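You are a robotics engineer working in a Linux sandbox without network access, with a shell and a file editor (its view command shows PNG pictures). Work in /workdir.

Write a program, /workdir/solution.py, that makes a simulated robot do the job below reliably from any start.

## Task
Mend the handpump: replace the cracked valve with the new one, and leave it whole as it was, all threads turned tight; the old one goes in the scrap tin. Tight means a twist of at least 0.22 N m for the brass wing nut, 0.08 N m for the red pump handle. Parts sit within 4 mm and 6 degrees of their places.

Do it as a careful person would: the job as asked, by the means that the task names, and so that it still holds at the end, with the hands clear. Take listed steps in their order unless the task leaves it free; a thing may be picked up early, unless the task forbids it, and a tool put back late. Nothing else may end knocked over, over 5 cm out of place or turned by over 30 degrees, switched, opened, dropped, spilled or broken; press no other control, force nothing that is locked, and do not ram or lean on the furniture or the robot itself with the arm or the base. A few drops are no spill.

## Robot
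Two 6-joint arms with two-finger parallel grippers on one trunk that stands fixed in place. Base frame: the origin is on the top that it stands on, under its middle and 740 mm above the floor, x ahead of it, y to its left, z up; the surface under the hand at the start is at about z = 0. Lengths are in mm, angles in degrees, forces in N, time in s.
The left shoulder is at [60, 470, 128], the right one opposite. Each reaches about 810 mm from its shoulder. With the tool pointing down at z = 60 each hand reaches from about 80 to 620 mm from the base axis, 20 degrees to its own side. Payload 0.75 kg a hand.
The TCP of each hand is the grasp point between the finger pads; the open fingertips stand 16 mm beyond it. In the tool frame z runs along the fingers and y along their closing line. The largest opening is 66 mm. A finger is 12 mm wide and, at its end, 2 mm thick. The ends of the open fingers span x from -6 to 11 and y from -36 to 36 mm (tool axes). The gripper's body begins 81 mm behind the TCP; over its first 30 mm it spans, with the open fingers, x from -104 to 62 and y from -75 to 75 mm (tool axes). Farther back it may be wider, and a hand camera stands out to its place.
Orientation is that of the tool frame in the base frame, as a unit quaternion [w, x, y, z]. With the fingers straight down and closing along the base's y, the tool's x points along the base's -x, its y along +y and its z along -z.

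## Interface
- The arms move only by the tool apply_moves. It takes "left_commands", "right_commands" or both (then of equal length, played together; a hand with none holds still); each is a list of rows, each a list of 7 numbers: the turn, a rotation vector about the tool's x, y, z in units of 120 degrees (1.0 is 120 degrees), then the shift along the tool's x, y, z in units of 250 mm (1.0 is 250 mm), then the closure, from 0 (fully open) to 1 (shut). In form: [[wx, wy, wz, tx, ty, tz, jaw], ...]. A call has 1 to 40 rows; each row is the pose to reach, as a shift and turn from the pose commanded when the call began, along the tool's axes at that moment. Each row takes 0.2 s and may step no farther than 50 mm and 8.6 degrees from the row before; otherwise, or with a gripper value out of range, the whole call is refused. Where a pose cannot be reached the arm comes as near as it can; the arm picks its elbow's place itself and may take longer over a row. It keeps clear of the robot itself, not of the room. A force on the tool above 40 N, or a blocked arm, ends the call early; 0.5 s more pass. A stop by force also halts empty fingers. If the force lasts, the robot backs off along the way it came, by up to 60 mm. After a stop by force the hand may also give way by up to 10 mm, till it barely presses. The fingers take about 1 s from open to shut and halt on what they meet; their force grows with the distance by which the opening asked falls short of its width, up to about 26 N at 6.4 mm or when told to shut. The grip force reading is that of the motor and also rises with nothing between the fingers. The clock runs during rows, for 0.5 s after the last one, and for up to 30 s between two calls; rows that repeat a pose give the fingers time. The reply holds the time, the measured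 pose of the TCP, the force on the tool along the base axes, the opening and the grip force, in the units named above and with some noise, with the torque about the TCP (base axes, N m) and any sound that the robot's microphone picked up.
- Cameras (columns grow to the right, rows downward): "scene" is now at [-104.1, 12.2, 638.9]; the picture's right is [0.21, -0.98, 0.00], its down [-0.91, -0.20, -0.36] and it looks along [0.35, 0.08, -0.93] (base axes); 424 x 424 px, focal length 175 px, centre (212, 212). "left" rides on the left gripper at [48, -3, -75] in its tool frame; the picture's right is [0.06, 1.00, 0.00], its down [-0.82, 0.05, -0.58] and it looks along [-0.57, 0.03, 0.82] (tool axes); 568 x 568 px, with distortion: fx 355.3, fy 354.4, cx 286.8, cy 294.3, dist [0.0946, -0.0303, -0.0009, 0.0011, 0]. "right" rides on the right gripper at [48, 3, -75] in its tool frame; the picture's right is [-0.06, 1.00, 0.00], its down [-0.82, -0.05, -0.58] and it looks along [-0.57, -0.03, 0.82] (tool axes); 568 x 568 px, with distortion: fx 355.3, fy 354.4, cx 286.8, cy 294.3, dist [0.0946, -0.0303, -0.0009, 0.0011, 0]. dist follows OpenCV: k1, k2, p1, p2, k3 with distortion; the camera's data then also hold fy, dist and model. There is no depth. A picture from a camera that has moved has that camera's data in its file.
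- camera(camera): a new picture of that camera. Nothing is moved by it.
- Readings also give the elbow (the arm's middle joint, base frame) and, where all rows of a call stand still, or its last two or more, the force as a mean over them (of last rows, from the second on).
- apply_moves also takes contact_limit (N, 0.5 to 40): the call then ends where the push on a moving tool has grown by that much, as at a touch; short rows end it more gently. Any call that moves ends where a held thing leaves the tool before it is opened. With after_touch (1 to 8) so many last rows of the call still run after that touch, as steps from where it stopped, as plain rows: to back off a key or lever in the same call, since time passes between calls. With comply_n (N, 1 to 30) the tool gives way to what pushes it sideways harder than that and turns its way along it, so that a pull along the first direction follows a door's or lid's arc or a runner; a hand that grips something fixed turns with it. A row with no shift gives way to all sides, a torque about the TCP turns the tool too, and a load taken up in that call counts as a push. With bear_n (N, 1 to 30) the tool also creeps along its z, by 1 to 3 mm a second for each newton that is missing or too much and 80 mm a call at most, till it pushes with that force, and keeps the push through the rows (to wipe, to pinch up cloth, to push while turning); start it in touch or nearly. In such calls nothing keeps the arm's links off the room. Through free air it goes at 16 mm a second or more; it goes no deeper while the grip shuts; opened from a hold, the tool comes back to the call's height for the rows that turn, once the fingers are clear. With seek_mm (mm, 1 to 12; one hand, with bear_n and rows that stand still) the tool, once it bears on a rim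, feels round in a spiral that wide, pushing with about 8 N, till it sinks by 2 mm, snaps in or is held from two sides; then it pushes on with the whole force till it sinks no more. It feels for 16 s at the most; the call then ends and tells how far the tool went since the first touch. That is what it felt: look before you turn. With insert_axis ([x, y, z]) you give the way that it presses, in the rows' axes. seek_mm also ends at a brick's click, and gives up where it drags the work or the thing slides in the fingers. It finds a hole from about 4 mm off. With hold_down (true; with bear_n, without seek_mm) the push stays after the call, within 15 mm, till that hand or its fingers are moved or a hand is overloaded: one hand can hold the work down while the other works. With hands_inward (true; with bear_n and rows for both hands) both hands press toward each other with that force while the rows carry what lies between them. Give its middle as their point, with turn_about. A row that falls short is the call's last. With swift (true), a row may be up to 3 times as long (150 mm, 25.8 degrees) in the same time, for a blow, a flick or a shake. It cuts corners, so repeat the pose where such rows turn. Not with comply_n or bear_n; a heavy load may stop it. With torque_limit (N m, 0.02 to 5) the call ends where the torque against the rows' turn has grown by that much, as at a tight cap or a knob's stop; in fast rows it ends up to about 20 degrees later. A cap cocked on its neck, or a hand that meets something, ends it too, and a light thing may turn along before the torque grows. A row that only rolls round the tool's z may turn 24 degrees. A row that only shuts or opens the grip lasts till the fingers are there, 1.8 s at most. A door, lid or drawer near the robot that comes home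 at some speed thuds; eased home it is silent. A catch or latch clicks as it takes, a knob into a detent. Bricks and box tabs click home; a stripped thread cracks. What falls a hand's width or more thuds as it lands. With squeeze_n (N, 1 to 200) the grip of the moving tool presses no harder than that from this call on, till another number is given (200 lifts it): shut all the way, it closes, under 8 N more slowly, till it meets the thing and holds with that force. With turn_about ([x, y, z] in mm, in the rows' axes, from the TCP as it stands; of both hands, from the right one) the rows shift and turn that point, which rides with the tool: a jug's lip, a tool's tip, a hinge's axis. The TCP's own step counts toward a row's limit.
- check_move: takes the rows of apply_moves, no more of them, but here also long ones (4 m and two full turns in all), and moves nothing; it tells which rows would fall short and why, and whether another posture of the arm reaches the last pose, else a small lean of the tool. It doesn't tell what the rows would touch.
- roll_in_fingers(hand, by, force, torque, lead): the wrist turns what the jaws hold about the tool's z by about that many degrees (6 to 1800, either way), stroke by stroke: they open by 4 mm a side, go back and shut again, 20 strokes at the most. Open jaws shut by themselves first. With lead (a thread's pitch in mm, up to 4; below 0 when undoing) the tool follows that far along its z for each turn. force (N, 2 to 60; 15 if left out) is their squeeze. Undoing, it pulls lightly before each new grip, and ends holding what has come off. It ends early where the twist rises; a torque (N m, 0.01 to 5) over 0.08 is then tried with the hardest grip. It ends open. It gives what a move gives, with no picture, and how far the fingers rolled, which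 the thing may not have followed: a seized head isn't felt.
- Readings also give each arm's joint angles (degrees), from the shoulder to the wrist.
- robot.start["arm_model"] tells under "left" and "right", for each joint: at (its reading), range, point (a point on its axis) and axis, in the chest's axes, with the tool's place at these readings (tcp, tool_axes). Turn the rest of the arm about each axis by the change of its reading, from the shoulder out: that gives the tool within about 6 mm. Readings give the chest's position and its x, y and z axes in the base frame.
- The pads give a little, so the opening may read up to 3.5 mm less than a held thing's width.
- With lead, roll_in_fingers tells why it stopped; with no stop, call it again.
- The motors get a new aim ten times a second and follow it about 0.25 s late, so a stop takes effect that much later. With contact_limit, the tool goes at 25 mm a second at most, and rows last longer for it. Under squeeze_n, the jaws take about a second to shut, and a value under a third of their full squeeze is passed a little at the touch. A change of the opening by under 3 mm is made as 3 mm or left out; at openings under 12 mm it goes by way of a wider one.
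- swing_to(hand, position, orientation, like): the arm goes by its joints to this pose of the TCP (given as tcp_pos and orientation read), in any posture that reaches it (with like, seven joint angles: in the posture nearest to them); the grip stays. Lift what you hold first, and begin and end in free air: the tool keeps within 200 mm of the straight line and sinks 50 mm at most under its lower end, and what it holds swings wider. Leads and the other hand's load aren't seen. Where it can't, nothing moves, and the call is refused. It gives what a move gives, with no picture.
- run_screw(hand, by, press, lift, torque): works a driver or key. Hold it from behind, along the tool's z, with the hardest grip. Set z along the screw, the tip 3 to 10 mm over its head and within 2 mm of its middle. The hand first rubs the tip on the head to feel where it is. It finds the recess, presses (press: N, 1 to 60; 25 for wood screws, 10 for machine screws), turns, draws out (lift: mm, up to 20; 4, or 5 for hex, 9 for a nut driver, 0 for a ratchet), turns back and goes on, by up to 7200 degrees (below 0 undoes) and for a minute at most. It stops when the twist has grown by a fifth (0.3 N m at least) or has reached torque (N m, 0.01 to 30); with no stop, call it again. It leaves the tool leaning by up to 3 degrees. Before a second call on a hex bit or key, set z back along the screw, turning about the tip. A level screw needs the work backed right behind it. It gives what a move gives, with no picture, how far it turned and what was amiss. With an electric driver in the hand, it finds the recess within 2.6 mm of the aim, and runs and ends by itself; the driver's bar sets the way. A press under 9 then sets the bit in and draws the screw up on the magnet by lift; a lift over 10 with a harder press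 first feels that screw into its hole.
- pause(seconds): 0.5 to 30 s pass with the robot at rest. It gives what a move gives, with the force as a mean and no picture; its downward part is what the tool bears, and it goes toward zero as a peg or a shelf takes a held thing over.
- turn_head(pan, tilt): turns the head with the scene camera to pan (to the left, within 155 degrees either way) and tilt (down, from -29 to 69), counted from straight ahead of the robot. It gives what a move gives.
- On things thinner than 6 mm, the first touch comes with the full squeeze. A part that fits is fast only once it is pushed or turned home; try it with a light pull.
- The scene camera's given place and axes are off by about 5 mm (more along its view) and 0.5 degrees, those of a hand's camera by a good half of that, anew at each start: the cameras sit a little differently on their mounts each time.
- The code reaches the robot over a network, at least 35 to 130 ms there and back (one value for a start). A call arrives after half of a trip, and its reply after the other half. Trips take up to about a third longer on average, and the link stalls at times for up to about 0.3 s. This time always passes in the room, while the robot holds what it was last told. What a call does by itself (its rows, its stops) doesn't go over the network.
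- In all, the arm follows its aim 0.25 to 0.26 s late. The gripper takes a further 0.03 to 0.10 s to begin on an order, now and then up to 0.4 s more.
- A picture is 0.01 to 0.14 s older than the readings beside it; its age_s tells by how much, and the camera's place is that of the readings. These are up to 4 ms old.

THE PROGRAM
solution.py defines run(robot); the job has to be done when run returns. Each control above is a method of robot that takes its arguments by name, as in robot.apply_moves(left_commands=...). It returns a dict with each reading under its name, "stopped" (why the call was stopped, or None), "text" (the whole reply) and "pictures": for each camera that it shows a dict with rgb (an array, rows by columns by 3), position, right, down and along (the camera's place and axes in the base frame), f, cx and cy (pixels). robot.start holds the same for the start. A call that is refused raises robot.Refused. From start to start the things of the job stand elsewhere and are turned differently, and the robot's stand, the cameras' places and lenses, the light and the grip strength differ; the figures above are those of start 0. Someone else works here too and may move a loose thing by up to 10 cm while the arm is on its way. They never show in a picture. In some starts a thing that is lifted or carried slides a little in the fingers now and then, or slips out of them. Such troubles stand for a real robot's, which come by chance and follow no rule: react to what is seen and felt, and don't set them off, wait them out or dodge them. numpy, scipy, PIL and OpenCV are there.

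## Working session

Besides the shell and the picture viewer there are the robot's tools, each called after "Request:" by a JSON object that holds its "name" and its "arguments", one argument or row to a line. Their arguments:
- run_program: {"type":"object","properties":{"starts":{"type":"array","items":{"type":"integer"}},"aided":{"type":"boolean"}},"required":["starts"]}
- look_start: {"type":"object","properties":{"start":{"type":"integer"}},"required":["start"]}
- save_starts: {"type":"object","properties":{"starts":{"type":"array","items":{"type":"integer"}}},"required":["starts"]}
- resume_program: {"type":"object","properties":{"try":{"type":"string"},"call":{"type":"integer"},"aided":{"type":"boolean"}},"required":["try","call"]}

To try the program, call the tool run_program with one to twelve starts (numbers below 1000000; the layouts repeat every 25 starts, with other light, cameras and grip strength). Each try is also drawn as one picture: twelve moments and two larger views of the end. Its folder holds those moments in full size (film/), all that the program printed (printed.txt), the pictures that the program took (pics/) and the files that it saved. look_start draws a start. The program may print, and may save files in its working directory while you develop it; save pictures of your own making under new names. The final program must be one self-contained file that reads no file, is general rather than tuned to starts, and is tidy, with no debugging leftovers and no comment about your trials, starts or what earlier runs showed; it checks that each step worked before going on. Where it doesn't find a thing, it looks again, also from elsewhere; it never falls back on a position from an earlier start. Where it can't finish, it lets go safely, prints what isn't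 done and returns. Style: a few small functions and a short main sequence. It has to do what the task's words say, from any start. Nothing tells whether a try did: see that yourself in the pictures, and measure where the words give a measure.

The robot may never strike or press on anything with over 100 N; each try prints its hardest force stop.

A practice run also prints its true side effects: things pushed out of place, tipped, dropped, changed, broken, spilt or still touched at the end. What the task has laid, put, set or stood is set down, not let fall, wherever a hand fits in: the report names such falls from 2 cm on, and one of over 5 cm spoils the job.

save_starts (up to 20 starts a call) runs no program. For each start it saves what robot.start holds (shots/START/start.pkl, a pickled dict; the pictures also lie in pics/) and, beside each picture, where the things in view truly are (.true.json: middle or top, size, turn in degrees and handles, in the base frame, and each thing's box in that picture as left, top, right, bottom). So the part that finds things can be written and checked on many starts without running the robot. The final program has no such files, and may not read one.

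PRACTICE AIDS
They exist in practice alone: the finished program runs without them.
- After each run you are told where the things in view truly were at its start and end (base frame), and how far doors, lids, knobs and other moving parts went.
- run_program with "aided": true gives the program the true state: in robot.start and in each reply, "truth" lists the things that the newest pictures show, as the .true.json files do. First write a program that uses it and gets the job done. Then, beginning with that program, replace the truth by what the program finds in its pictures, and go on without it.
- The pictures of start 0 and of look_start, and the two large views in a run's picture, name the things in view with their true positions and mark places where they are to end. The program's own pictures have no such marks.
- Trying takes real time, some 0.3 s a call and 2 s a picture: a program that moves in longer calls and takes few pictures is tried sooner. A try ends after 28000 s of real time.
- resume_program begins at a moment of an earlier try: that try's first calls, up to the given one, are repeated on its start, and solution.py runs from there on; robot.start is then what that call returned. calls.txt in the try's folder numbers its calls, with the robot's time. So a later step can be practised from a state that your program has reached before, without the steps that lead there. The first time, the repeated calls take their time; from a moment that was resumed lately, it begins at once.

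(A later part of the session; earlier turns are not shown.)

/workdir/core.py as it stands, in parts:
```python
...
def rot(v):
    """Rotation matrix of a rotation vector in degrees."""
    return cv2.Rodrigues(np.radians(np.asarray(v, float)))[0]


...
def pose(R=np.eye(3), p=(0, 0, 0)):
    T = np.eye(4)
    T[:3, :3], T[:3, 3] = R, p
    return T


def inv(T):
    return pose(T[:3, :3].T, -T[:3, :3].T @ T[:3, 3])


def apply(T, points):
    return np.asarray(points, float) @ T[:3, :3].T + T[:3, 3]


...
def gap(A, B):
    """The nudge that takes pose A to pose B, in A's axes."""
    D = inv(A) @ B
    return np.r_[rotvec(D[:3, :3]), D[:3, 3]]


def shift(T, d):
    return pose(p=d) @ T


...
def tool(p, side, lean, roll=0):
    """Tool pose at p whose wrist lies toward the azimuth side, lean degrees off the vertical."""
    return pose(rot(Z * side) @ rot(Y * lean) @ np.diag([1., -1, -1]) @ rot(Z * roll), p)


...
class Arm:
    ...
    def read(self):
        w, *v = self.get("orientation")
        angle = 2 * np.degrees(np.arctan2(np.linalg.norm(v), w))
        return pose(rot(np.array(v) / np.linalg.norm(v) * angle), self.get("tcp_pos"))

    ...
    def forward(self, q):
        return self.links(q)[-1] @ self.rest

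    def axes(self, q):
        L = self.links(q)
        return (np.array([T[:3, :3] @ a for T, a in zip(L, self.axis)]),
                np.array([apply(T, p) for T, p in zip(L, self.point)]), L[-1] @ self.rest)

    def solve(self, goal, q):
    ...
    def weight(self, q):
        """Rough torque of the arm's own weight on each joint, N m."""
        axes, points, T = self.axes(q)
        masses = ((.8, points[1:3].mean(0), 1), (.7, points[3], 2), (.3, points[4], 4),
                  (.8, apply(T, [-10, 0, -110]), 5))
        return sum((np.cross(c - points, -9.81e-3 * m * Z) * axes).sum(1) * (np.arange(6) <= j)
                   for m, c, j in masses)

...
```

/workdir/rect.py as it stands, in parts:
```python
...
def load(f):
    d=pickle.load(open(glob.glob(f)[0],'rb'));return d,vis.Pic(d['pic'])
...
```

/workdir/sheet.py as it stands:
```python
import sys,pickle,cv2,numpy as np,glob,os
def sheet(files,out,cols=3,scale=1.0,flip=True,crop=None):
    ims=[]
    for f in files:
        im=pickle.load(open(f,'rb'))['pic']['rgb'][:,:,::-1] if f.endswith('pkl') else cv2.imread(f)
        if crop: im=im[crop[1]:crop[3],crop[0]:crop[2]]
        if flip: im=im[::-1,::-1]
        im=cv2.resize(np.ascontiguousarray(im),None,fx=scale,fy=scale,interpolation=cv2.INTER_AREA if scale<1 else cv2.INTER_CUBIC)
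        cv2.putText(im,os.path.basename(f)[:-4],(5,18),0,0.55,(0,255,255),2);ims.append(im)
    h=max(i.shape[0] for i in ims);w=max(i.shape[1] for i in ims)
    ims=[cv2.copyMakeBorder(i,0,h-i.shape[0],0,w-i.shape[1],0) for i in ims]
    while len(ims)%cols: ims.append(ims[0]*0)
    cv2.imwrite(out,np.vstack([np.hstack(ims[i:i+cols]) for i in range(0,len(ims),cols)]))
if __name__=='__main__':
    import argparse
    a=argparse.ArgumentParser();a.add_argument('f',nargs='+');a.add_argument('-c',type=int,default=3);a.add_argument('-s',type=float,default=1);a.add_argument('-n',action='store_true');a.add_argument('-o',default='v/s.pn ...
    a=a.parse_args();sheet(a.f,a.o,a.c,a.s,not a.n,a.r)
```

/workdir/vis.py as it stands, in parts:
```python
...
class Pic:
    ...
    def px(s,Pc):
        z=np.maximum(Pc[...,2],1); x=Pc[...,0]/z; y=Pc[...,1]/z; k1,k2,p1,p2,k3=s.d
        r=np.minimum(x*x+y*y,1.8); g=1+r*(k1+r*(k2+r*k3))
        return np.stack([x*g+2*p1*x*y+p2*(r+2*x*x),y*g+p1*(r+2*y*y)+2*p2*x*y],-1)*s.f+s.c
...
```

View /workdir/v/a.png

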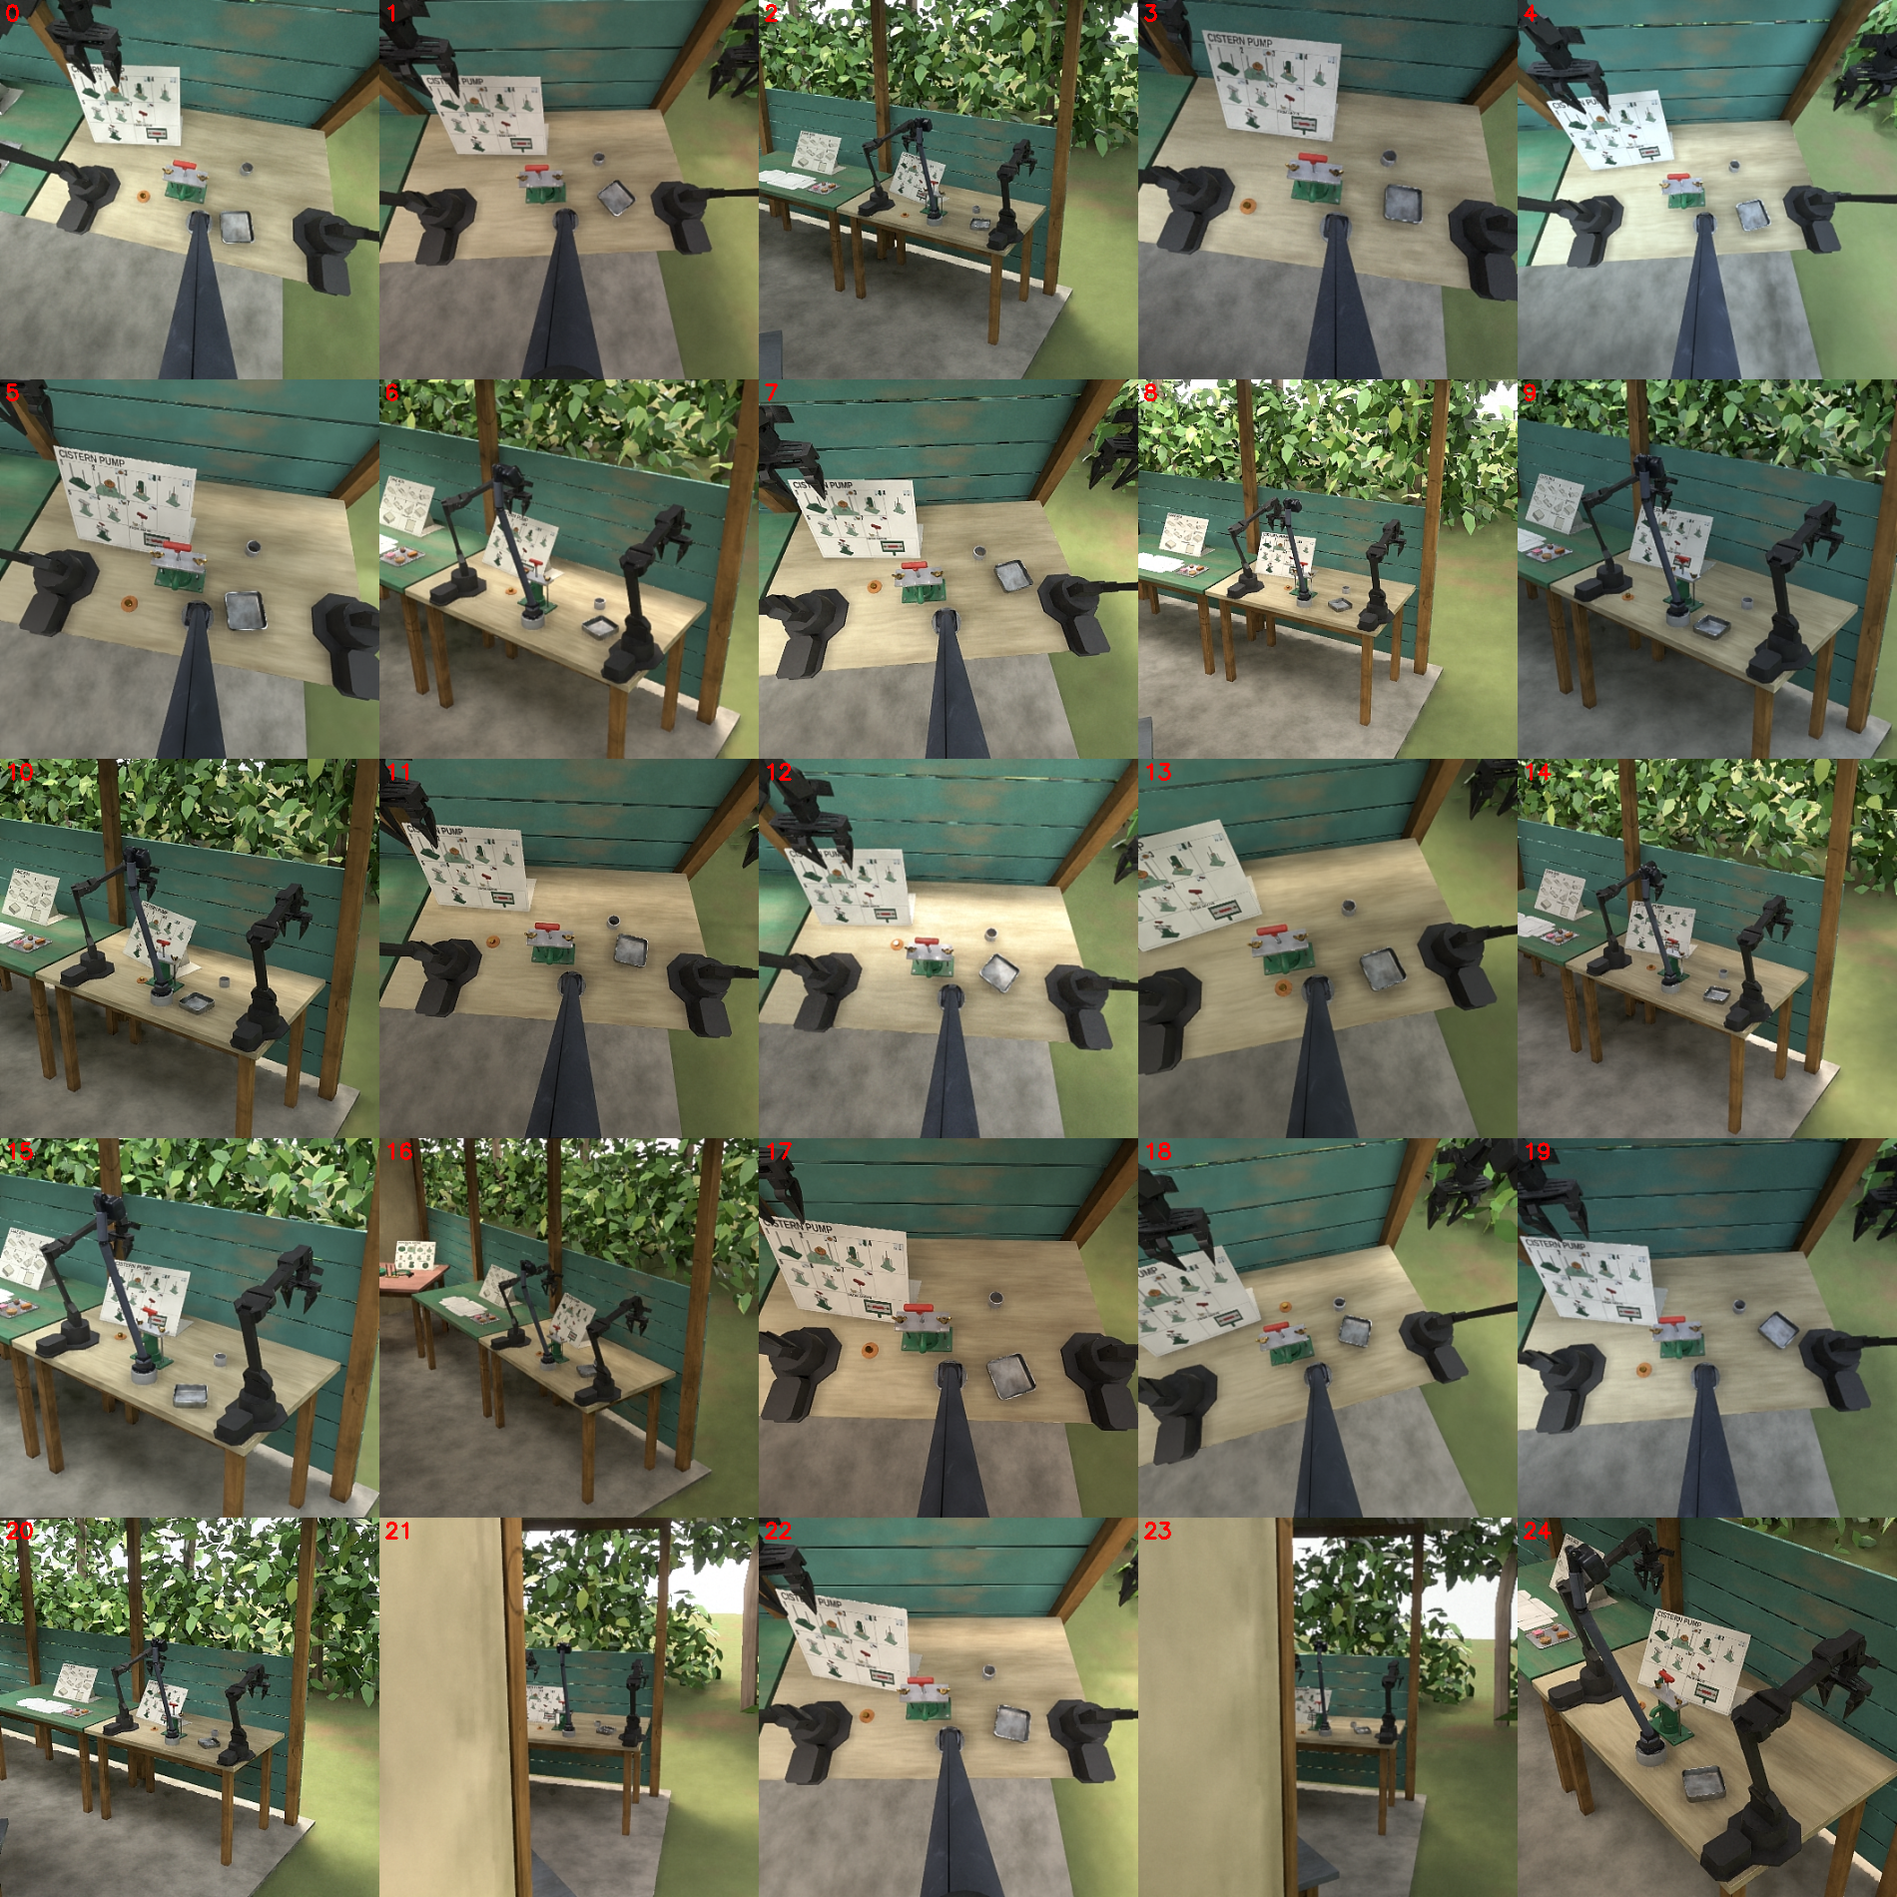

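```bash
cd /workdir && python3 - <<'E'
import json,glob,pickle,numpy as np
lay={}
for s in range(28):
    T={}
    for f in sorted(glob.glob(f'shots/{s}/**/*.true.json',recursive=True)):
        d=json.load(open(f));L=d if isinstance(d,list) else d.get('things',d)
        for t in L: T[t['name']]=t
    st=pickle.load(open(f'shots/{s}/start.pkl','rb'))
    g=lambda n:(tuple(int(v) for v in (T[n].get('centre') or T[n].get('top'))[:2]),int(T[n]['yaw'])) if n in T else None
    print(s,'valve',g('new valve'),'tin',g('cis scrap'),'leaf',g('leaflet'),'L',np.round(st['left_tcp_pos']).astype(int),'R',np.round(st['right_tcp_pos']).astype(int),st['chest position'],st['pictures']['left']['rgb'].shape[0],round(st['pictures']['left']['f']))
    lay[s]=dict(valve=g('new valve'),tin=g('cis scrap'),leaf=g('leaflet'))
pickle.dump(lay,open('v/layouts.pkl','wb'))
E
python3 sheet.py runs/010_start0/*.pkl -c 6 -s 0.55
```

```text
0 valve ((65, 251), -73) tin ((20, -144), -77) leaf ((411, 381), -81) L [264 326 355] R [ 300 -470  325] [-0.0, 0.2, 128.1] 568 355
1 valve ((237, 150), 8) tin ((93, -214), -55) leaf ((427, 285), -93) L [285 307 354] R [ 300 -470  324] [-0.2, -0.2, 127.9] 568 355
2 valve ((0, 225), -49) tin ((96, -277), -72) leaf ((341, 326), -103) L [265 326 355] R [ 300 -470  324] [0.0, 0.1, 128.0] 568 355
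3 valve ((39, 303), 21) tin ((113, -212), -92) leaf ((433, 263), -91) L [261 395 355] R [ 300 -469  324] [0.0, 0.2, 128.1] 568 355
4 valve ((234, 86), -13) tin ((32, -209), -79) leaf ((424, 366), -84) L [293 300 354] R [ 300 -469  324] [-0.1, 0.1, 127.8] 568 355
5 valve ((7, 229), -55) tin ((49, -147), -77) leaf ((302, 281), -92) L [303 442 354] R [ 300 -470  324] [-0.1, -0.1, 128.0] 568 355
6 valve ((155, 259), -171) tin ((120, -265), -107) leaf ((384, 381), -96) L [283 310 354] R [ 300 -470  324] [0.1, -0.1, 128.0] 568 355
7 valve ((161, 278), 22) tin ((164, -279), -77) leaf ((393, 299), -94) L [270 321 354] R [ 300 -470  324] [0.1, 0.0, 128.2] 568 355
8 valve ((161, 218), -44) tin ((69, -219), -121) leaf ((403, 373), -83) L [248 338 378] R [ 300 -470  324] [0.1, 0.1, 128.0] 568 355
9 valve ((16, 310), -88) tin ((29, -156), -88) leaf ((436, 411), -80) L [258 330 355] R [ 300 -469  324] [0.0, -0.1, 128.1] 568 355
10 valve ((102, 193), 76) tin ((45, -156), -98) leaf ((337, 254), -104) L [281 311 354] R [ 300 -470  324] [-0.1, -0.1, 128.1] 568 355
11 valve ((163, 338), -173) tin ((156, -226), -101) leaf ((420, 417), -92) L [253 375 377] R [ 300 -470  324] [-0.2, 0.1, 127.9] 568 355
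12 valve ((217, 246), 177) tin ((110, -185), -127) leaf ((403, 410), -87) L [275 316 355] R [ 300 -470  324] [0.2, 0.1, 128.2] 568 355
13 valve ((35, 109), 136) tin ((35, -218), -80) leaf ((378, 382), -79) L [279 377 381] R [ 300 -470  324] [0.1, -0.2, 127.9] 568 355
14 valve ((123, 239), 120) tin ((70, -256), -78) leaf ((374, 365), -74) L [304 361 354] R [ 300 -470  324] [0.0, -0.0, 127.9] 568 355
15 valve ((205, 338), -48) tin ((-6, -234), -54) leaf ((411, 370), -79) L [284 394 355] R [ 300 -470  324] [0.0, 0.0, 128.1] 568 355
16 valve ((72, 197), 92) tin ((152, -214), -112) leaf ((446, 307), -97) L [257 331 355] R [ 300 -470  324] [0.0, 0.2, 127.9] 568 355
17 valve ((85, 270), 32) tin ((9, -186), -72) leaf ((304, 339), -98) L [270 354 355] R [ 300 -470  324] [0.0, -0.1, 128.1] 568 355
18 valve ((339, 75), 175) tin ((141, -187), -119) leaf ((363, 408), -81) L [281 216 354] R [ 300 -470  324] [-0.0, -0.1, 128.1] 568 355
19 valve ((47, 222), 118) tin ((166, -299), -51) leaf ((352, 369), -100) L [320 310 354] R [ 300 -470  324] [-0.0, -0.1, 127.9] 568 355
20 valve ((142, 261), -163) tin None leaf ((358, 343), -99) L [303 367 354] R [ 301 -470  324] [0.0, 0.1, 127.8] 568 355
21 valve None tin None leaf ((351, 331), -93) L [291 395 355] R [ 300 -470  324] [-0.0, -0.1, 128.0] 568 355
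22 valve ((102, 314), 174) tin ((65, -227), -104) leaf ((330, 341), -102) L [243 341 355] R [ 300 -470  324] [-0.1, -0.0, 128.1] 568 355
23 valve None tin None leaf ((384, 265), -100) L [270 321 354] R [ 300 -470  324] [-0.0, -0.0, 128.0] 568 355
24 valve ((119, 271), -120) tin ((45, -220), -117) leaf ((359, 240), -71) L [320 451 354] R [ 300 -470  324] [-0.0, 0.1, 128.0] 568 355
25 valve ((65, 251), -73) tin ((20, -144), -77) leaf ((411, 381), -81) L [310 484 355] R [ 300 -470  324] [0.1, 0.1, 128.1] 568 355
26 valve ((237, 150), 8) tin ((93, -214), -55) leaf ((427, 285), -93) L [279 313 354] R [ 300 -470  324] [0.0, -0.0, 128.1] 568 355
27 valve ((0, 225), -49) tin ((96, -277), -72) leaf ((341, 326), -103) L [295 409 355] R [ 300 -470  324] [0.1, 0.0, 128.1] 568 355
```

View /workdir/v/s.png

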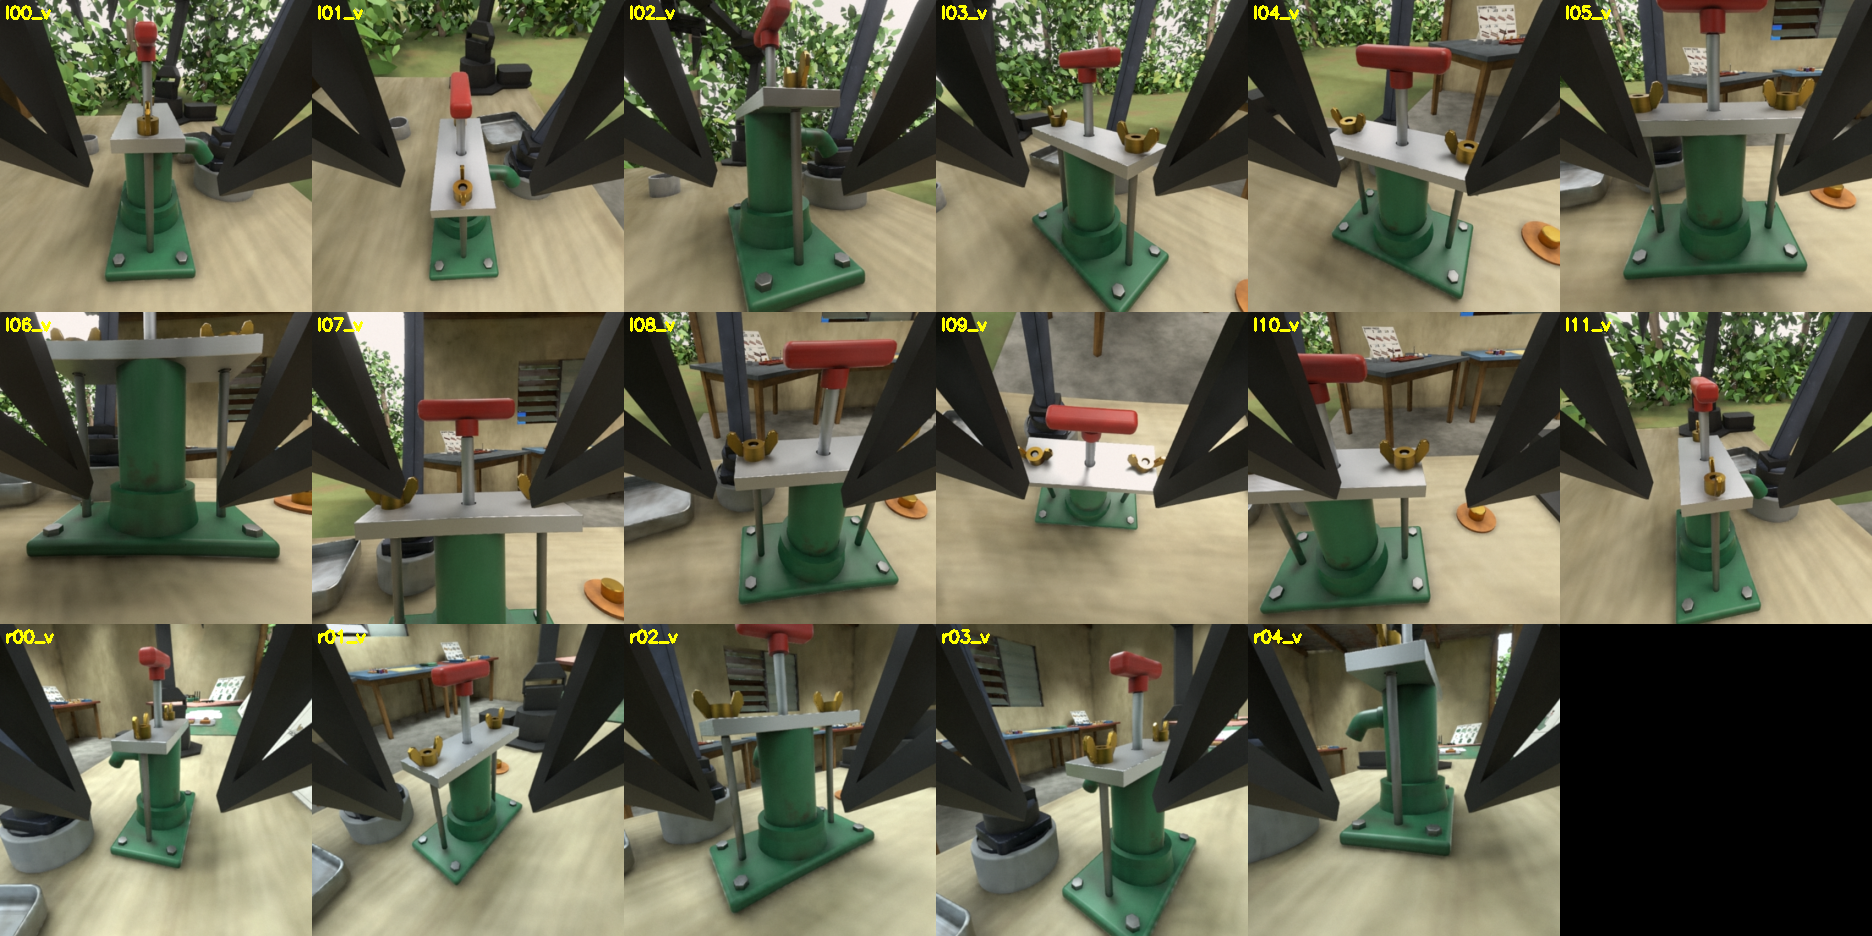

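```bash
cd /workdir && python3 - <<'E'
import pickle,cv2,numpy as np
from core import *
import vis
lay=pickle.load(open('v/layouts.pkl','rb'));ims=[]
for s in (5,24,13,15):
    st=pickle.load(open(f'shots/{s}/start.pkl','rb'));p=vis.Pic(st['pictures']['scene'])
    (x,y),yaw=lay[s]['leaf'];F=pose(rot(Z*(yaw+90)),[x,y,0])
    k=3;im=cv2.resize(p.rgb[:,:,::-1],None,fx=k,fy=k,interpolation=cv2.INTER_CUBIC)
    P=[[-96.5,s_*210,0] for s_ in(-1,1)]+[[96.5,s_*210,0] for s_ in(-1,1)]+[[d,s_*210,265] for s_ in(-1,1) for d in (0,20,40,60)]
    U=p.px(apply(inv(p.T)@F,P))*k+1
    for u in U: cv2.circle(im,tuple(u.astype(int)),3,(0,0,255),-1)
    c=U.mean(0).astype(int);im=cv2.copyMakeBorder(im,400,400,400,400,0)[c[1]+100:c[1]+700,c[0]+100:c[0]+700];ims.append(im)
cv2.imwrite('v/a.png',np.vstack([np.hstack(ims[:2]),np.hstack(ims[2:])]))
E
```

```text
(no output)
```

View /workdir/v/a.png

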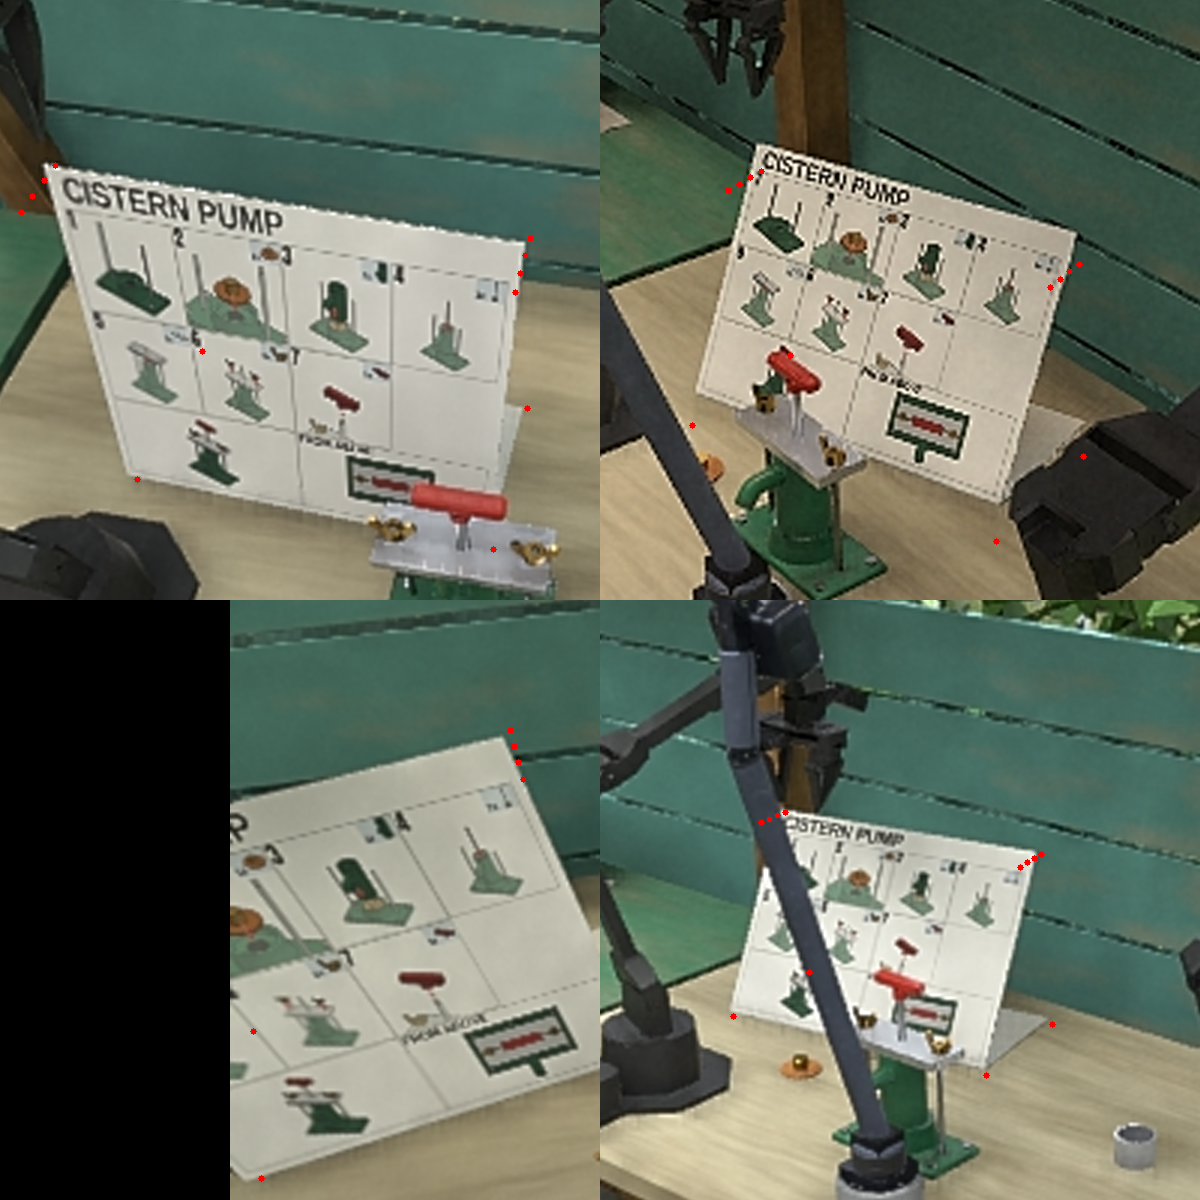

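```bash
cd /workdir
cat > world.py <<'E'
from core import *
import pickle
np.set_printoptions(precision=1,suppress=True,linewidth=170)
LAY=pickle.load(open('/workdir/v/layouts.pkl','rb'))
class Rb: start=pickle.load(open('/workdir/shots/0/start.pkl','rb'))
AL,AR=Arm(Rb,'left'),Arm(Rb,'right');ARM={'left':AL,'right':AR}
def boxpts(lo,hi,st=7):
    g=np.stack(np.meshgrid(*[np.linspace(a,b,max(2,int((b-a)/st)+2)) for a,b in zip(lo,hi)]),-1).reshape(-1,3)
    return g[((g==lo)|(g==hi)).any(1)]
def hand(w):
    F=[]
    for z in np.arange(16,-75,-3.):
        hx=np.interp(z,[-75,-50,-6,16],[30,30,13,5]);cx=np.interp(z,[-50,16],[0,3.5]);inner=w/2+(16-z)*.04;outer=w/2+np.interp(z,[-75,-52,16],[29,29,2])
        F+=[[cx+a*hx,s*y,z] for a in(-1,-.5,0,.5,1) for s in(-1,1) for y in(inner,outer)]
    B=np.vstack([boxpts([-22,-75,-105],[22,75,-74]),boxpts([35,-20,-100],[62,20,-73]),boxpts([-104,-35,-150],[-40,35,-93],12),boxpts([-40,-35,-240],[40,35,-105],12)])
    return np.array(F),B
def sbox(P,lo,hi):
    d=np.maximum(np.array(lo)-P,P-hi);return np.linalg.norm(np.maximum(d,0),axis=1)+np.minimum(d.max(1),0)
def scyl(P,x,y,r,z0,z1):
    d=np.c_[np.hypot(P[:,0]-x,P[:,1]-y)-r,np.maximum(z0-P[:,2],P[:,2]-z1)];return np.linalg.norm(np.maximum(d,0),axis=1)+np.minimum(d.max(1),0)
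def leaflet(P,s):
    (x,y),yaw=LAY[s]['leaf'];Q=apply(inv(pose(rot(Z*(yaw+90)),[x,y,0])@pose(rot(Y*29),[-96.5,0,0])),P)
    return sbox(Q,[0,-210,0],[40,210,303])
PARTS=dict(table=lambda P:P[:,2],base=lambda P:np.minimum(sbox(P,[86,-4,0],[174,164,15]),scyl(P,130,80,39,0,40.5)),
 studs=lambda P:np.minimum(scyl(P,130,20,4,0,156),scyl(P,130,140,4,0,156)),barrel=lambda P:np.minimum(scyl(P,130,80,29,0,135),sbox(P,[52,70,75],[110,90,120])),
 plate=lambda P:sbox(P,[101,5,135],[159,155,147]),rod=lambda P:scyl(P,130,80,5,135,215),handle=lambda P:sbox(P,[121,44,213],[139,116,228]),handlex=lambda P:sbox(P,[94,71,213],[166,89,228]),
 mast=lambda P:np.minimum(scyl(P,0,0,52,0,45),scyl(P,0,0,32,0,700)),ring=lambda P:scyl(P,280,-160,26,0,36),
 bases=lambda P:np.minimum(scyl(P,60,470,100,0,90),scyl(P,60,-470,100,0,90)))
def ik(side,T,q0=None):
    A=ARM[side];w=T[:3,3]-200*T[:3,2];best=None
    q1=np.degrees(np.arctan2(A.point[0][1]-w[1],w[0]-60))
    for q4,q5 in ((0,90),(50,50),(-50,50),(0,-40)) if q0 is None else [(0,0)]:
        q=A.solve(T,np.array([q1,0,100,q4,q5,0.]) if q0 is None else q0);q[3:]=(q[3:]+180)%360-180
        e=np.abs(gap(T,A.forward(q))).max();m=np.minimum(q-A.limits[:,0],A.limits[:,1]-q).min()
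        if e<.5 and (best is None or (m>0)+(q[4]>0)*.5>best[0]): best=((m>0)+(q[4]>0)*.5,q,m)
    return best[1:] if best else (None,-99)
def check(side,T,w,parts=PARTS,skip=(),starts=range(25),q0=None):
    q,m=ik(side,T,q0);F,B=hand(w);P=apply(T,np.vstack([F,B]));r=np.zeros(len(P))
    if q is not None:
        _,pt,_=ARM[side].axes(q);t=np.linspace(0,1,15)[:,None]
        Lk=np.vstack([pt[1]+(pt[2]-pt[1])*t,pt[2]+(pt[3]-pt[2])*t,pt[3]+(pt[4]-pt[3])*t]);n0=len(P);P=np.vstack([P,Lk]);r=np.r_[r,np.full(45,35)]
    d={k:(f(P)-r)[:(n0 if k=='bases' and q is not None else None)].min() for k,f in parts.items() if k not in skip}
    lf=[(leaflet(P,s)-r).min() for s in starts];d['leaf%d'%list(starts)[np.argmin(lf)]]=min(lf)
    return q,m,d
def show(tag,side,T,w,skip=('handlex',),n=4,**k):
    q,m,d=check(side,T,w,skip=skip,**k)
    print(tag,side[0],'q',None if q is None else np.round(q).astype(int),'m %.0f'%m,' '.join('%s %.0f'%kv for kv in sorted(d.items(),key=lambda kv:kv[1])[:n]))
    return q
def at(point,side,lean,c,roll=0): return tool(point,side,lean,roll)@pose(p=-np.array(c,float))
if __name__=='__main__':
    for side,y,azs in(('left',140,(-20,-10,0,45,90,98)),('right',20,(-82,-75,-40,0,10,20))):
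      for lean in (35,45):
        for a in azs: show(f'nut az{a} lean{lean}',side,at([130,y,156],a,lean,(3.5,0,11)),54,skip=('handlex','plate','studs'))
    for side,y,azs in(('left',140,(30,50,70)),('right',20,(-30,-50,-70))):
      for lean in (20,25,30,35):
        for a in azs:
            d=[check(side,at([130+16*np.cos(t),y+16*np.sin(t),158],a,lean,(3.5,0,16)),0,skip=('handlex','plate','studs'),starts=[5]) for t in np.arange(8)*np.pi/4]
            print('spin',side,a,lean,'m %.0f'%min(x[1] for x in d),'clear %.0f'%min(min(x[2].values()) for x in d))
E
python3 world.py
```

```text
nut az-20 lean35 l q [  64   12   93   24  101 -137] m 12 handle -6 rod -1 barrel 15 leaf17 49
nut az-10 lean35 l q [  62   10   96   27   96 -130] m 14 handle -6 rod 4 barrel 14 leaf17 47
nut az0 lean35 l q [  60    7  101   30   92 -124] m 16 handle -3 rod 5 barrel 14 leaf17 48
nut az45 lean35 l q [ 58 -10 120  38  66 -91] m 18 handle 16 barrel 21 rod 33 leaf17 61
nut az90 lean35 l q [ 72 -23 132  17  39 -28] m 4 handle 35 barrel 36 rod 55 leaf17 89
nut az98 lean35 l q [ 76 -23 132   6  37 -10] m 0 handle 32 barrel 33 rod 51 leaf17 90
nut az-20 lean45 l q [  61   17   90   29  107 -139] m 15 handle -7 rod 2 barrel 15 leaf17 26
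nut az-10 lean45 l q [  59   14   95   33  102 -133] m 17 handle -1 rod 4 barrel 14 leaf17 24
nut az0 lean45 l q [  57   11  100   37   97 -128] m 19 handle 6 rod 12 barrel 14 leaf17 24
nut az45 lean45 l q [  53   -9  124   49   68 -103] m 23 barrel 21 handle 25 rod 33 leaf17 49
nut az90 lean45 l q [ 69 -26 139  32  28 -44] m 7 barrel 37 handle 42 rod 54 leaf17 84
nut az98 lean45 l q [ 75 -27 140  13  23 -17] m 1 barrel 34 handle 39 rod 51 leaf17 90
nut az-82 lean35 r q [ 77   7 100  18  41 -31] m -1 mast 30 handle 32 barrel 33 rod 51
nut az-75 lean35 r q [ 75   8  98  24  45 -43] m 1 handle 29 barrel 31 mast 38 rod 47
nut az-40 lean35 r q [ 69  18  84  35  69 -82] m 7 handle 14 barrel 20 rod 31 mast 55
nut az0 lean35 r q [  69   36   55   33  101 -108] m 7 handle -3 rod 5 barrel 14 leaf10 59
nut az10 lean35 r q [  70   42   45   32  110 -114] m 6 handle -6 rod 4 barrel 14 leaf10 60
nut az20 lean35 r q [  71   48   32   31  119 -118] m 5 handle -6 rod -1 barrel 15 leaf10 59
nut az-82 lean45 r q [ 75   4 109  34  29 -47] m 1 barrel 34 mast 37 handle 39 rod 51
nut az-75 lean45 r q [ 73   5 107  41  35 -60] m 3 barrel 31 handle 37 rod 47 mast 47
nut az-40 lean45 r q [ 65  18  89  48  67 -92] m 11 barrel 19 handle 23 rod 31 leaf10 62
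nut az0 lean45 r q [  66   39   54   42  104 -109] m 10 handle 6 rod 12 barrel 14 leaf10 32
nut az10 lean45 r q [  67   46   41   41  115 -112] m 9 handle -1 rod 4 barrel 14 leaf10 32
nut az20 lean45 r q [  69   60   14   44  130 -109] m -4 handle -7 rod 2 barrel 15 leaf10 32
spin left 30 20 m 7 clear -4
spin left 50 20 m 6 clear -6
spin left 70 20 m 2 clear -2
spin left 30 25 m 10 clear -6
spin left 50 25 m 9 clear -4
spin left 70 25 m 5 clear 2
spin left 30 30 m 13 clear -6
spin left 50 30 m 12 clear -0
spin left 70 30 m 7 clear 7
spin left 30 35 m 16 clear -2
spin left 50 35 m 15 clear 4
spin left 70 35 m 10 clear 12
spin right -30 20 m 0 clear -4
spin right -50 20 m -1 clear -6
spin right -70 20 m -4 clear -2
spin right -30 25 m 2 clear -6
spin right -50 25 m 1 clear -4
spin right -70 25 m -2 clear 2
spin right -30 30 m 4 clear -6
spin right -50 30 m 2 clear -0
spin right -70 30 m -1 clear 7
spin right -30 35 m 6 clear -2
spin right -50 35 m 4 clear 4
spin right -70 35 m 0 clear 12
```

```bash
cd /workdir && cat > plan1.py <<'E'
from world import *
nonut=('handlex',)
print('unit')
for side,lean in ((90,34),(90,38),(90,45)):
  for z in (221,320):
    show(f'handle {side} {lean} z{z}','left',at([130,80,z],side,lean,(3.5,0,9)),40,skip=('handlex','handle','rod'))
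for p in ([250,-30],[300,-30],[120,260]):
  for side in (90,120,45):
    show(f'park unit {p} {side}','left',at([*p,170],side,38,(3.5,0,9)),40,skip=('handlex','handle','rod','plate'))
print('barrel')
for arm in ('left','right'):
  for side,lean in ((0,10),(0,15),(0,22),(0,30),(-30,25),(-45,25),(45,15),(45,20)):
    show(f'barrel {side} {lean}',arm,at([130,80,124],side,lean,(3.5,0,8)),66,skip=('handlex','handle','rod','plate','barrel'))
print('valve')
for arm in ('left','right'):
  for side,lean in ((0,10),(0,15),(0,20),(0,25),(0,35),(-20,25),(-20,35),(20,20)):
    show(f'valve {side} {lean}',arm,at([130,80,45],side,lean,(3.5,0,12)),36,skip=('handlex','handle','rod','plate','barrel','base'))
E
python3 plan1.py
```

```text
unit
handle 90 34 z221 l q [ 76 -14 111  10  50 -19] m 0 plate 65 mast 74 barrel 77 studs 81
handle 90 34 z320 l q [ 76 -13  91   8  69 -15] m 0 mast 74 table 93 leaf24 156 plate 164
handle 90 38 z221 l q [ 75 -16 114  13  45 -21] m 1 plate 65 barrel 77 mast 79 studs 81
handle 90 38 z320 l q [ 75 -15  95  10  64 -16] m 1 mast 79 table 93 leaf24 156 plate 164
handle 90 45 z221 l q [ 74 -19 120  19  36 -27] m 2 plate 66 barrel 78 studs 79 mast 90
handle 90 45 z320 l q [ 74 -19 102  14  54 -20] m 2 mast 90 table 93 leaf24 156 plate 165
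park unit [250, -30] 90 l q [ 63  14  90  23  44 -39] m 13 leaf10 -3 studs 81 barrel 89 table 93
park unit [250, -30] 120 l q [ 72  12  92 -12  39  19] m 4 leaf10 25 studs 68 barrel 73 table 93
park unit [250, -30] 45 l q [ 56  29  66  38  80 -84] m 20 leaf10 -10 table 93 studs 102 barrel 113
park unit [300, -30] 90 l q [ 57  18  83  26  49 -45] m 19 leaf10 -14 table 93 studs 115 barrel 117
park unit [300, -30] 120 l q [66 15 87 -5 40  9] m 10 leaf10 -14 table 93 studs 101 barrel 103
park unit [300, -30] 45 l q [ 51  37  53  38  87 -85] m 25 leaf10 -16 table 93 studs 150 barrel 153
park unit [120, 260] 90 l q [ 55 -51 146  26  55 -45] m 21 table 93 studs 109 bases 110 leaf17 117
park unit [120, 260] 120 l q [ 92 -51 146 -23  54  40] m -16 table 93 studs 102 bases 110 leaf17 127
park unit [120, 260] 45 l q [  39  -30  135   38   81 -104] m 37 leaf17 87 table 93 studs 95 bases 117
barrel
barrel 0 10 l q [  75   11   95   10   77 -107] m 1 studs 5 mast 29 base 75 leaf17 80
barrel 0 15 l q [  73   12   94   15   79 -111] m 3 studs 6 mast 37 leaf17 73 base 74
barrel 0 22 l q [  70   14   93   21   82 -115] m 6 studs 6 mast 50 leaf17 63 base 74
barrel 0 30 l q [  66   16   92   27   85 -119] m 10 studs 7 leaf17 52 mast 66 base 74
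barrel -30 25 l q [  72   21   83   16   95 -140] m 4 studs -3 leaf10 62 mast 67 base 74
barrel -45 25 l q [  74   24   79   12   99 -151] m 2 studs 4 mast 55 leaf17 66 base 74
barrel 45 15 l q [ 73   5 104  15  65 -67] m 3 studs 10 mast 39 leaf17 74 base 74
barrel 45 20 l q [ 71   4 106  20  62 -72] m 5 studs 6 mast 50 leaf17 67 base 74
barrel 0 10 r q [ 79  48  34  10 100 -99] m -3 studs 5 mast 29 base 75 leaf17 80
barrel 0 15 r q [  78   49   31   15  102 -100] m -2 studs 6 mast 37 leaf17 73 base 74
barrel 0 22 r q [  75   52   28   22  105 -100] m 1 studs 6 mast 50 leaf17 63 base 74
barrel 0 30 r q [  73   56   23   30  108 -100] m 3 studs 7 leaf17 52 mast 66 base 74
barrel -30 25 r q [ 74  37  57  24  81 -79] m 2 studs -3 leaf10 62 mast 67 base 74
barrel -45 25 r q [ 75  32  65  23  71 -65] m 1 studs 4 mast 55 leaf17 66 base 74
barrel 45 15 r q None m -99 studs 10 mast 39 leaf17 74 base 74
barrel 45 20 r q None m -99 studs 6 mast 50 leaf17 67 base 74
valve
valve 0 10 l q [  75   16  103   11   64 -110] m 1 studs -1 mast 30 table 40 leaf10 48
valve 0 15 l q [  73   17  102   16   66 -114] m 3 studs -2 mast 38 leaf10 39 table 40
valve 0 20 l q [  70   19  101   20   69 -118] m 6 studs 2 leaf10 31 table 40 mast 47
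valve 0 25 l q [  68   20  100   24   71 -122] m 8 studs 9 leaf10 23 table 39 mast 57
valve 0 35 l q [  64   24   97   32   78 -128] m 12 leaf10 5 studs 12 table 39 mast 80
valve -20 25 l q [  70   25   93   19   80 -136] m 6 studs -2 leaf10 22 table 39 mast 62
valve -20 35 l q [  67   30   88   25   88 -139] m 9 studs 4 leaf10 5 table 39 mast 76
valve 20 20 l q [  70   15  107   23   61 -102] m 6 studs -1 leaf17 32 table 40 mast 53
valve 0 10 r q [  79   47   49   10   86 -102] m -3 studs -1 mast 30 table 40 leaf10 48
valve 0 15 r q [  78   49   47   15   87 -104] m -2 studs -2 mast 38 leaf10 39 table 40
valve 0 20 r q [  76   50   45   19   90 -105] m 0 studs 2 leaf10 31 table 40 mast 47
valve 0 25 r q [  74   52   43   24   92 -107] m 2 studs 9 leaf10 23 table 39 mast 57
valve 0 35 r q [  71   56   39   33   97 -108] m 5 leaf10 5 studs 12 table 39 mast 80
valve -20 25 r q [ 74  43  59  26  77 -92] m 2 studs -2 leaf10 22 table 39 mast 62
valve -20 35 r q [ 70  44  62  36  77 -99] m 6 studs 4 leaf10 5 table 39 mast 76
valve 20 20 r q [  77   60   26   17  104 -121] m -1 studs -1 leaf17 32 table 40 mast 53
```

```bash
cd /workdir && cat > plan2.py <<'E'
from world import *
import vis
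MOUNT={s:inv(ARM[s].read())@vis.Pic(Rb.start['pictures'][s]).T for s in ARM}
def view(arm,target,side,lean,dist,roll=0):
    T=tool([0,0,0],side,lean,roll);C=T@MOUNT[arm]
    return shift(T,np.array(target)-apply(C,[0,0,dist]))
def twist(A,q,C):
    ax,pt,_=A.axes(q);return np.c_[ax@C[:3,:3],np.radians(np.cross(ax,C[:3,3]-pt))@C[:3,:3]].T
def adj(T):
    R,p=T[:3,:3],T[:3,3];return np.block([[R,0*R],[np.radians(np.cross(p,R.T).T),R]])
PUMP=pose(p=[130,80,110])
def jac(arm,q,C):
    A=ARM[arm];tw=twist(A,q,C);J=np.zeros((6,39));o=0 if arm=='left' else 18
    J[:,o:o+6]=tw;J[:,o+6:o+12]=tw*A.weight(q);J[:,36:]=-adj(inv(C)@PUMP)[:,[2,3,4]];return J,o
def analyse(views,work,finger=False):
    pr=np.tile([1,1,1,2,2,2,.01,.2,.3,.5,.5,.01,.3,.3,.3,3,3,3],2);H=np.diag(1/np.r_[pr,20,100,100]**2)
    for arm,T in views:
        q,m=ik(arm,T);C=T@MOUNT[arm];J,o=jac(arm,q,C);J[:,o+12:o+18]=np.eye(6)
        J=adj(inv(PUMP)@C)@J;H+=J.T@np.diag(1/np.array([.2,.2,.2,.4,.4,.4])**2)@J
    if finger:
        for arm,o in(('left',0),('right',18)):
            J=np.zeros((3,39));J[:,o+12:o+18]=adj(pose(p=[-3.5,0,-16])@MOUNT[arm])[3:];H+=J.T@J/.4**2
    S=np.linalg.inv(H)
    for tag,arm,T in work:
        q,m=ik(arm,T);J,o=jac(arm,q,T);print('   ',tag,arm,np.round(np.sqrt(np.diag(J@S@J.T)),2).tolist())
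if __name__=='__main__':
    P=[130,80,115];V=[]
    for arm,L in (('left',[(50,10,330,0),(80,35,260,0),(55,45,200,0),(10,15,260,0),(-25,20,250,0),(20,35,190,0),(60,20,230,35),(40,25,240,-35)]),('right',[(-55,15,330,0),(-70,40,260,0),(-45,45,210,0),(-20,20,260,0),(-20,40,200,0),(-50,25,240,35),(-50,25,240,-35)])):
        for v in L:
            T=view(arm,P,*v);show(str(v),arm,T,66);V.append((arm,T))
    W=[('nut0','left',at([130,140,156],0,45,(3.5,0,11))),('nut90','left',at([130,140,156],90,45,(3.5,0,11))),('valve','left',tool([130,80,50],0,27)),('barrel','left',tool([130,80,130],0,18)),('park','left',tool([300,-50,20],0,25)),('pick','left',tool([100,280,20],0,25)),('nut0','right',at([130,20,156],0,45,(3.5,0,11))),('nut-75','right',at([130,20,156],-75,45,(3.5,0,11))),('tin','right',tool([60,-200,30],0,30))]
    analyse(V,W);print();analyse(V,W,True);print()
    V2=[V[i] for i in(0,1,2,4,5,8,9,11,12)];analyse(V2,W);print();analyse(V2,W,True)
E
python3 plan2.py
```

```text
(50, 10, 330, 0) l q [ 49 -11  92  10  97 -80] m 27 leaf17 59 table 93 handle 144 plate 152
(80, 35, 260, 0) l q [ 46 -36 140  33  58 -67] m 30 leaf17 74 plate 74 studs 93 table 93
(55, 45, 200, 0) l q [  41   -6  129   52   64 -111] m 35 leaf17 -10 plate 30 studs 44 barrel 73
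(10, 15, 260, 0) l q [  54   14   74   14   98 -114] m 22 leaf22 11 table 93 plate 108 handle 109
(-25, 20, 250, 0) l q [  61   43   31   14  122 -138] m 4 leaf10 5 plate 86 table 93 handle 102
(20, 35, 190, 0) l q [  50   14   95   33   86 -117] m 26 leaf17 -20 plate 38 barrel 61 studs 64
(60, 20, 230, 35) l q [  53   -6  105   19   73 -106] m 23 leaf17 24 plate 55 studs 78 handle 84
(40, 25, 240, -35) l q [ 50 -13 114  25  80 -60] m 26 leaf17 36 plate 60 studs 68 handle 82
(-55, 15, 330, 0) r q [ 60   9  73  14  92 -64] m 16 table 93 leaf10 108 mast 131 plate 150
(-70, 40, 260, 0) r q [ 58  -3 117  43  47 -77] m 18 plate 80 table 93 studs 97 leaf10 125
(-45, 45, 210, 0) r q [  55   21   91   49   67 -100] m 21 leaf10 30 plate 38 studs 62 barrel 84
(-20, 20, 260, 0) r q [ 60  50  16  22 116 -90] m 10 leaf10 4 table 93 plate 99 handle 115
(-20, 40, 200, 0) r q [  58   43   49   39   96 -101] m 18 leaf10 -20 plate 51 barrel 73 studs 76
(-50, 25, 240, 35) r q [ 67   7  91  23  72 -34] m 9 plate 56 studs 68 handle 85 mast 90
(-50, 25, 240, -35) r q [  60   26   63   24   82 -106] m 16 leaf10 18 plate 75 table 93 handle 99
    nut0 left [0.16, 0.14, 0.31, 0.48, 0.42, 0.66]
    nut90 left [0.21, 0.14, 0.32, 0.64, 0.5, 0.74]
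    valve left [0.14, 0.12, 0.31, 0.41, 0.61, 0.77]
    barrel left [0.13, 0.11, 0.31, 0.43, 0.52, 0.71]Traceback (most recent call last):
  File "/workdir/plan2.py", line 32, in <module>
    analyse(V,W);print();analyse(V,W,True);print()
    ~~~~~~~^^^^^
  File "/workdir/plan2.py", line 25, in analyse
    q,m=ik(arm,T);J,o=jac(arm,q,T);print('   ',tag,arm,np.round(np.sqrt(np.diag(J@S@J.T)),2).tolist())
                      ~~~^^^^^^^^^
  File "/workdir/plan2.py", line 13, in jac
    A=ARM[arm];tw=twist(A,q,C);J=np.zeros((6,39));o=0 if arm=='left' else 18
                  ~~~~~^^^^^^^
  File "/workdir/plan2.py", line 8, in twist
    ax,pt,_=A.axes(q);return np.c_[ax@C[:3,:3],np.radians(np.cross(ax,C[:3,3]-pt))@C[:3,:3]].T
            ~~~~~~^^^
  File "/workdir/core.py", line 110, in axes
    L = self.links(q)
  File "/workdir/core.py", line 100, in links
    for point, axis, angle in zip(self.point, self.axis, q - self.at):
                                                         ~~^~~~~~~~~
TypeError: unsupported operand type(s) for -: 'NoneType' and 'float'
```

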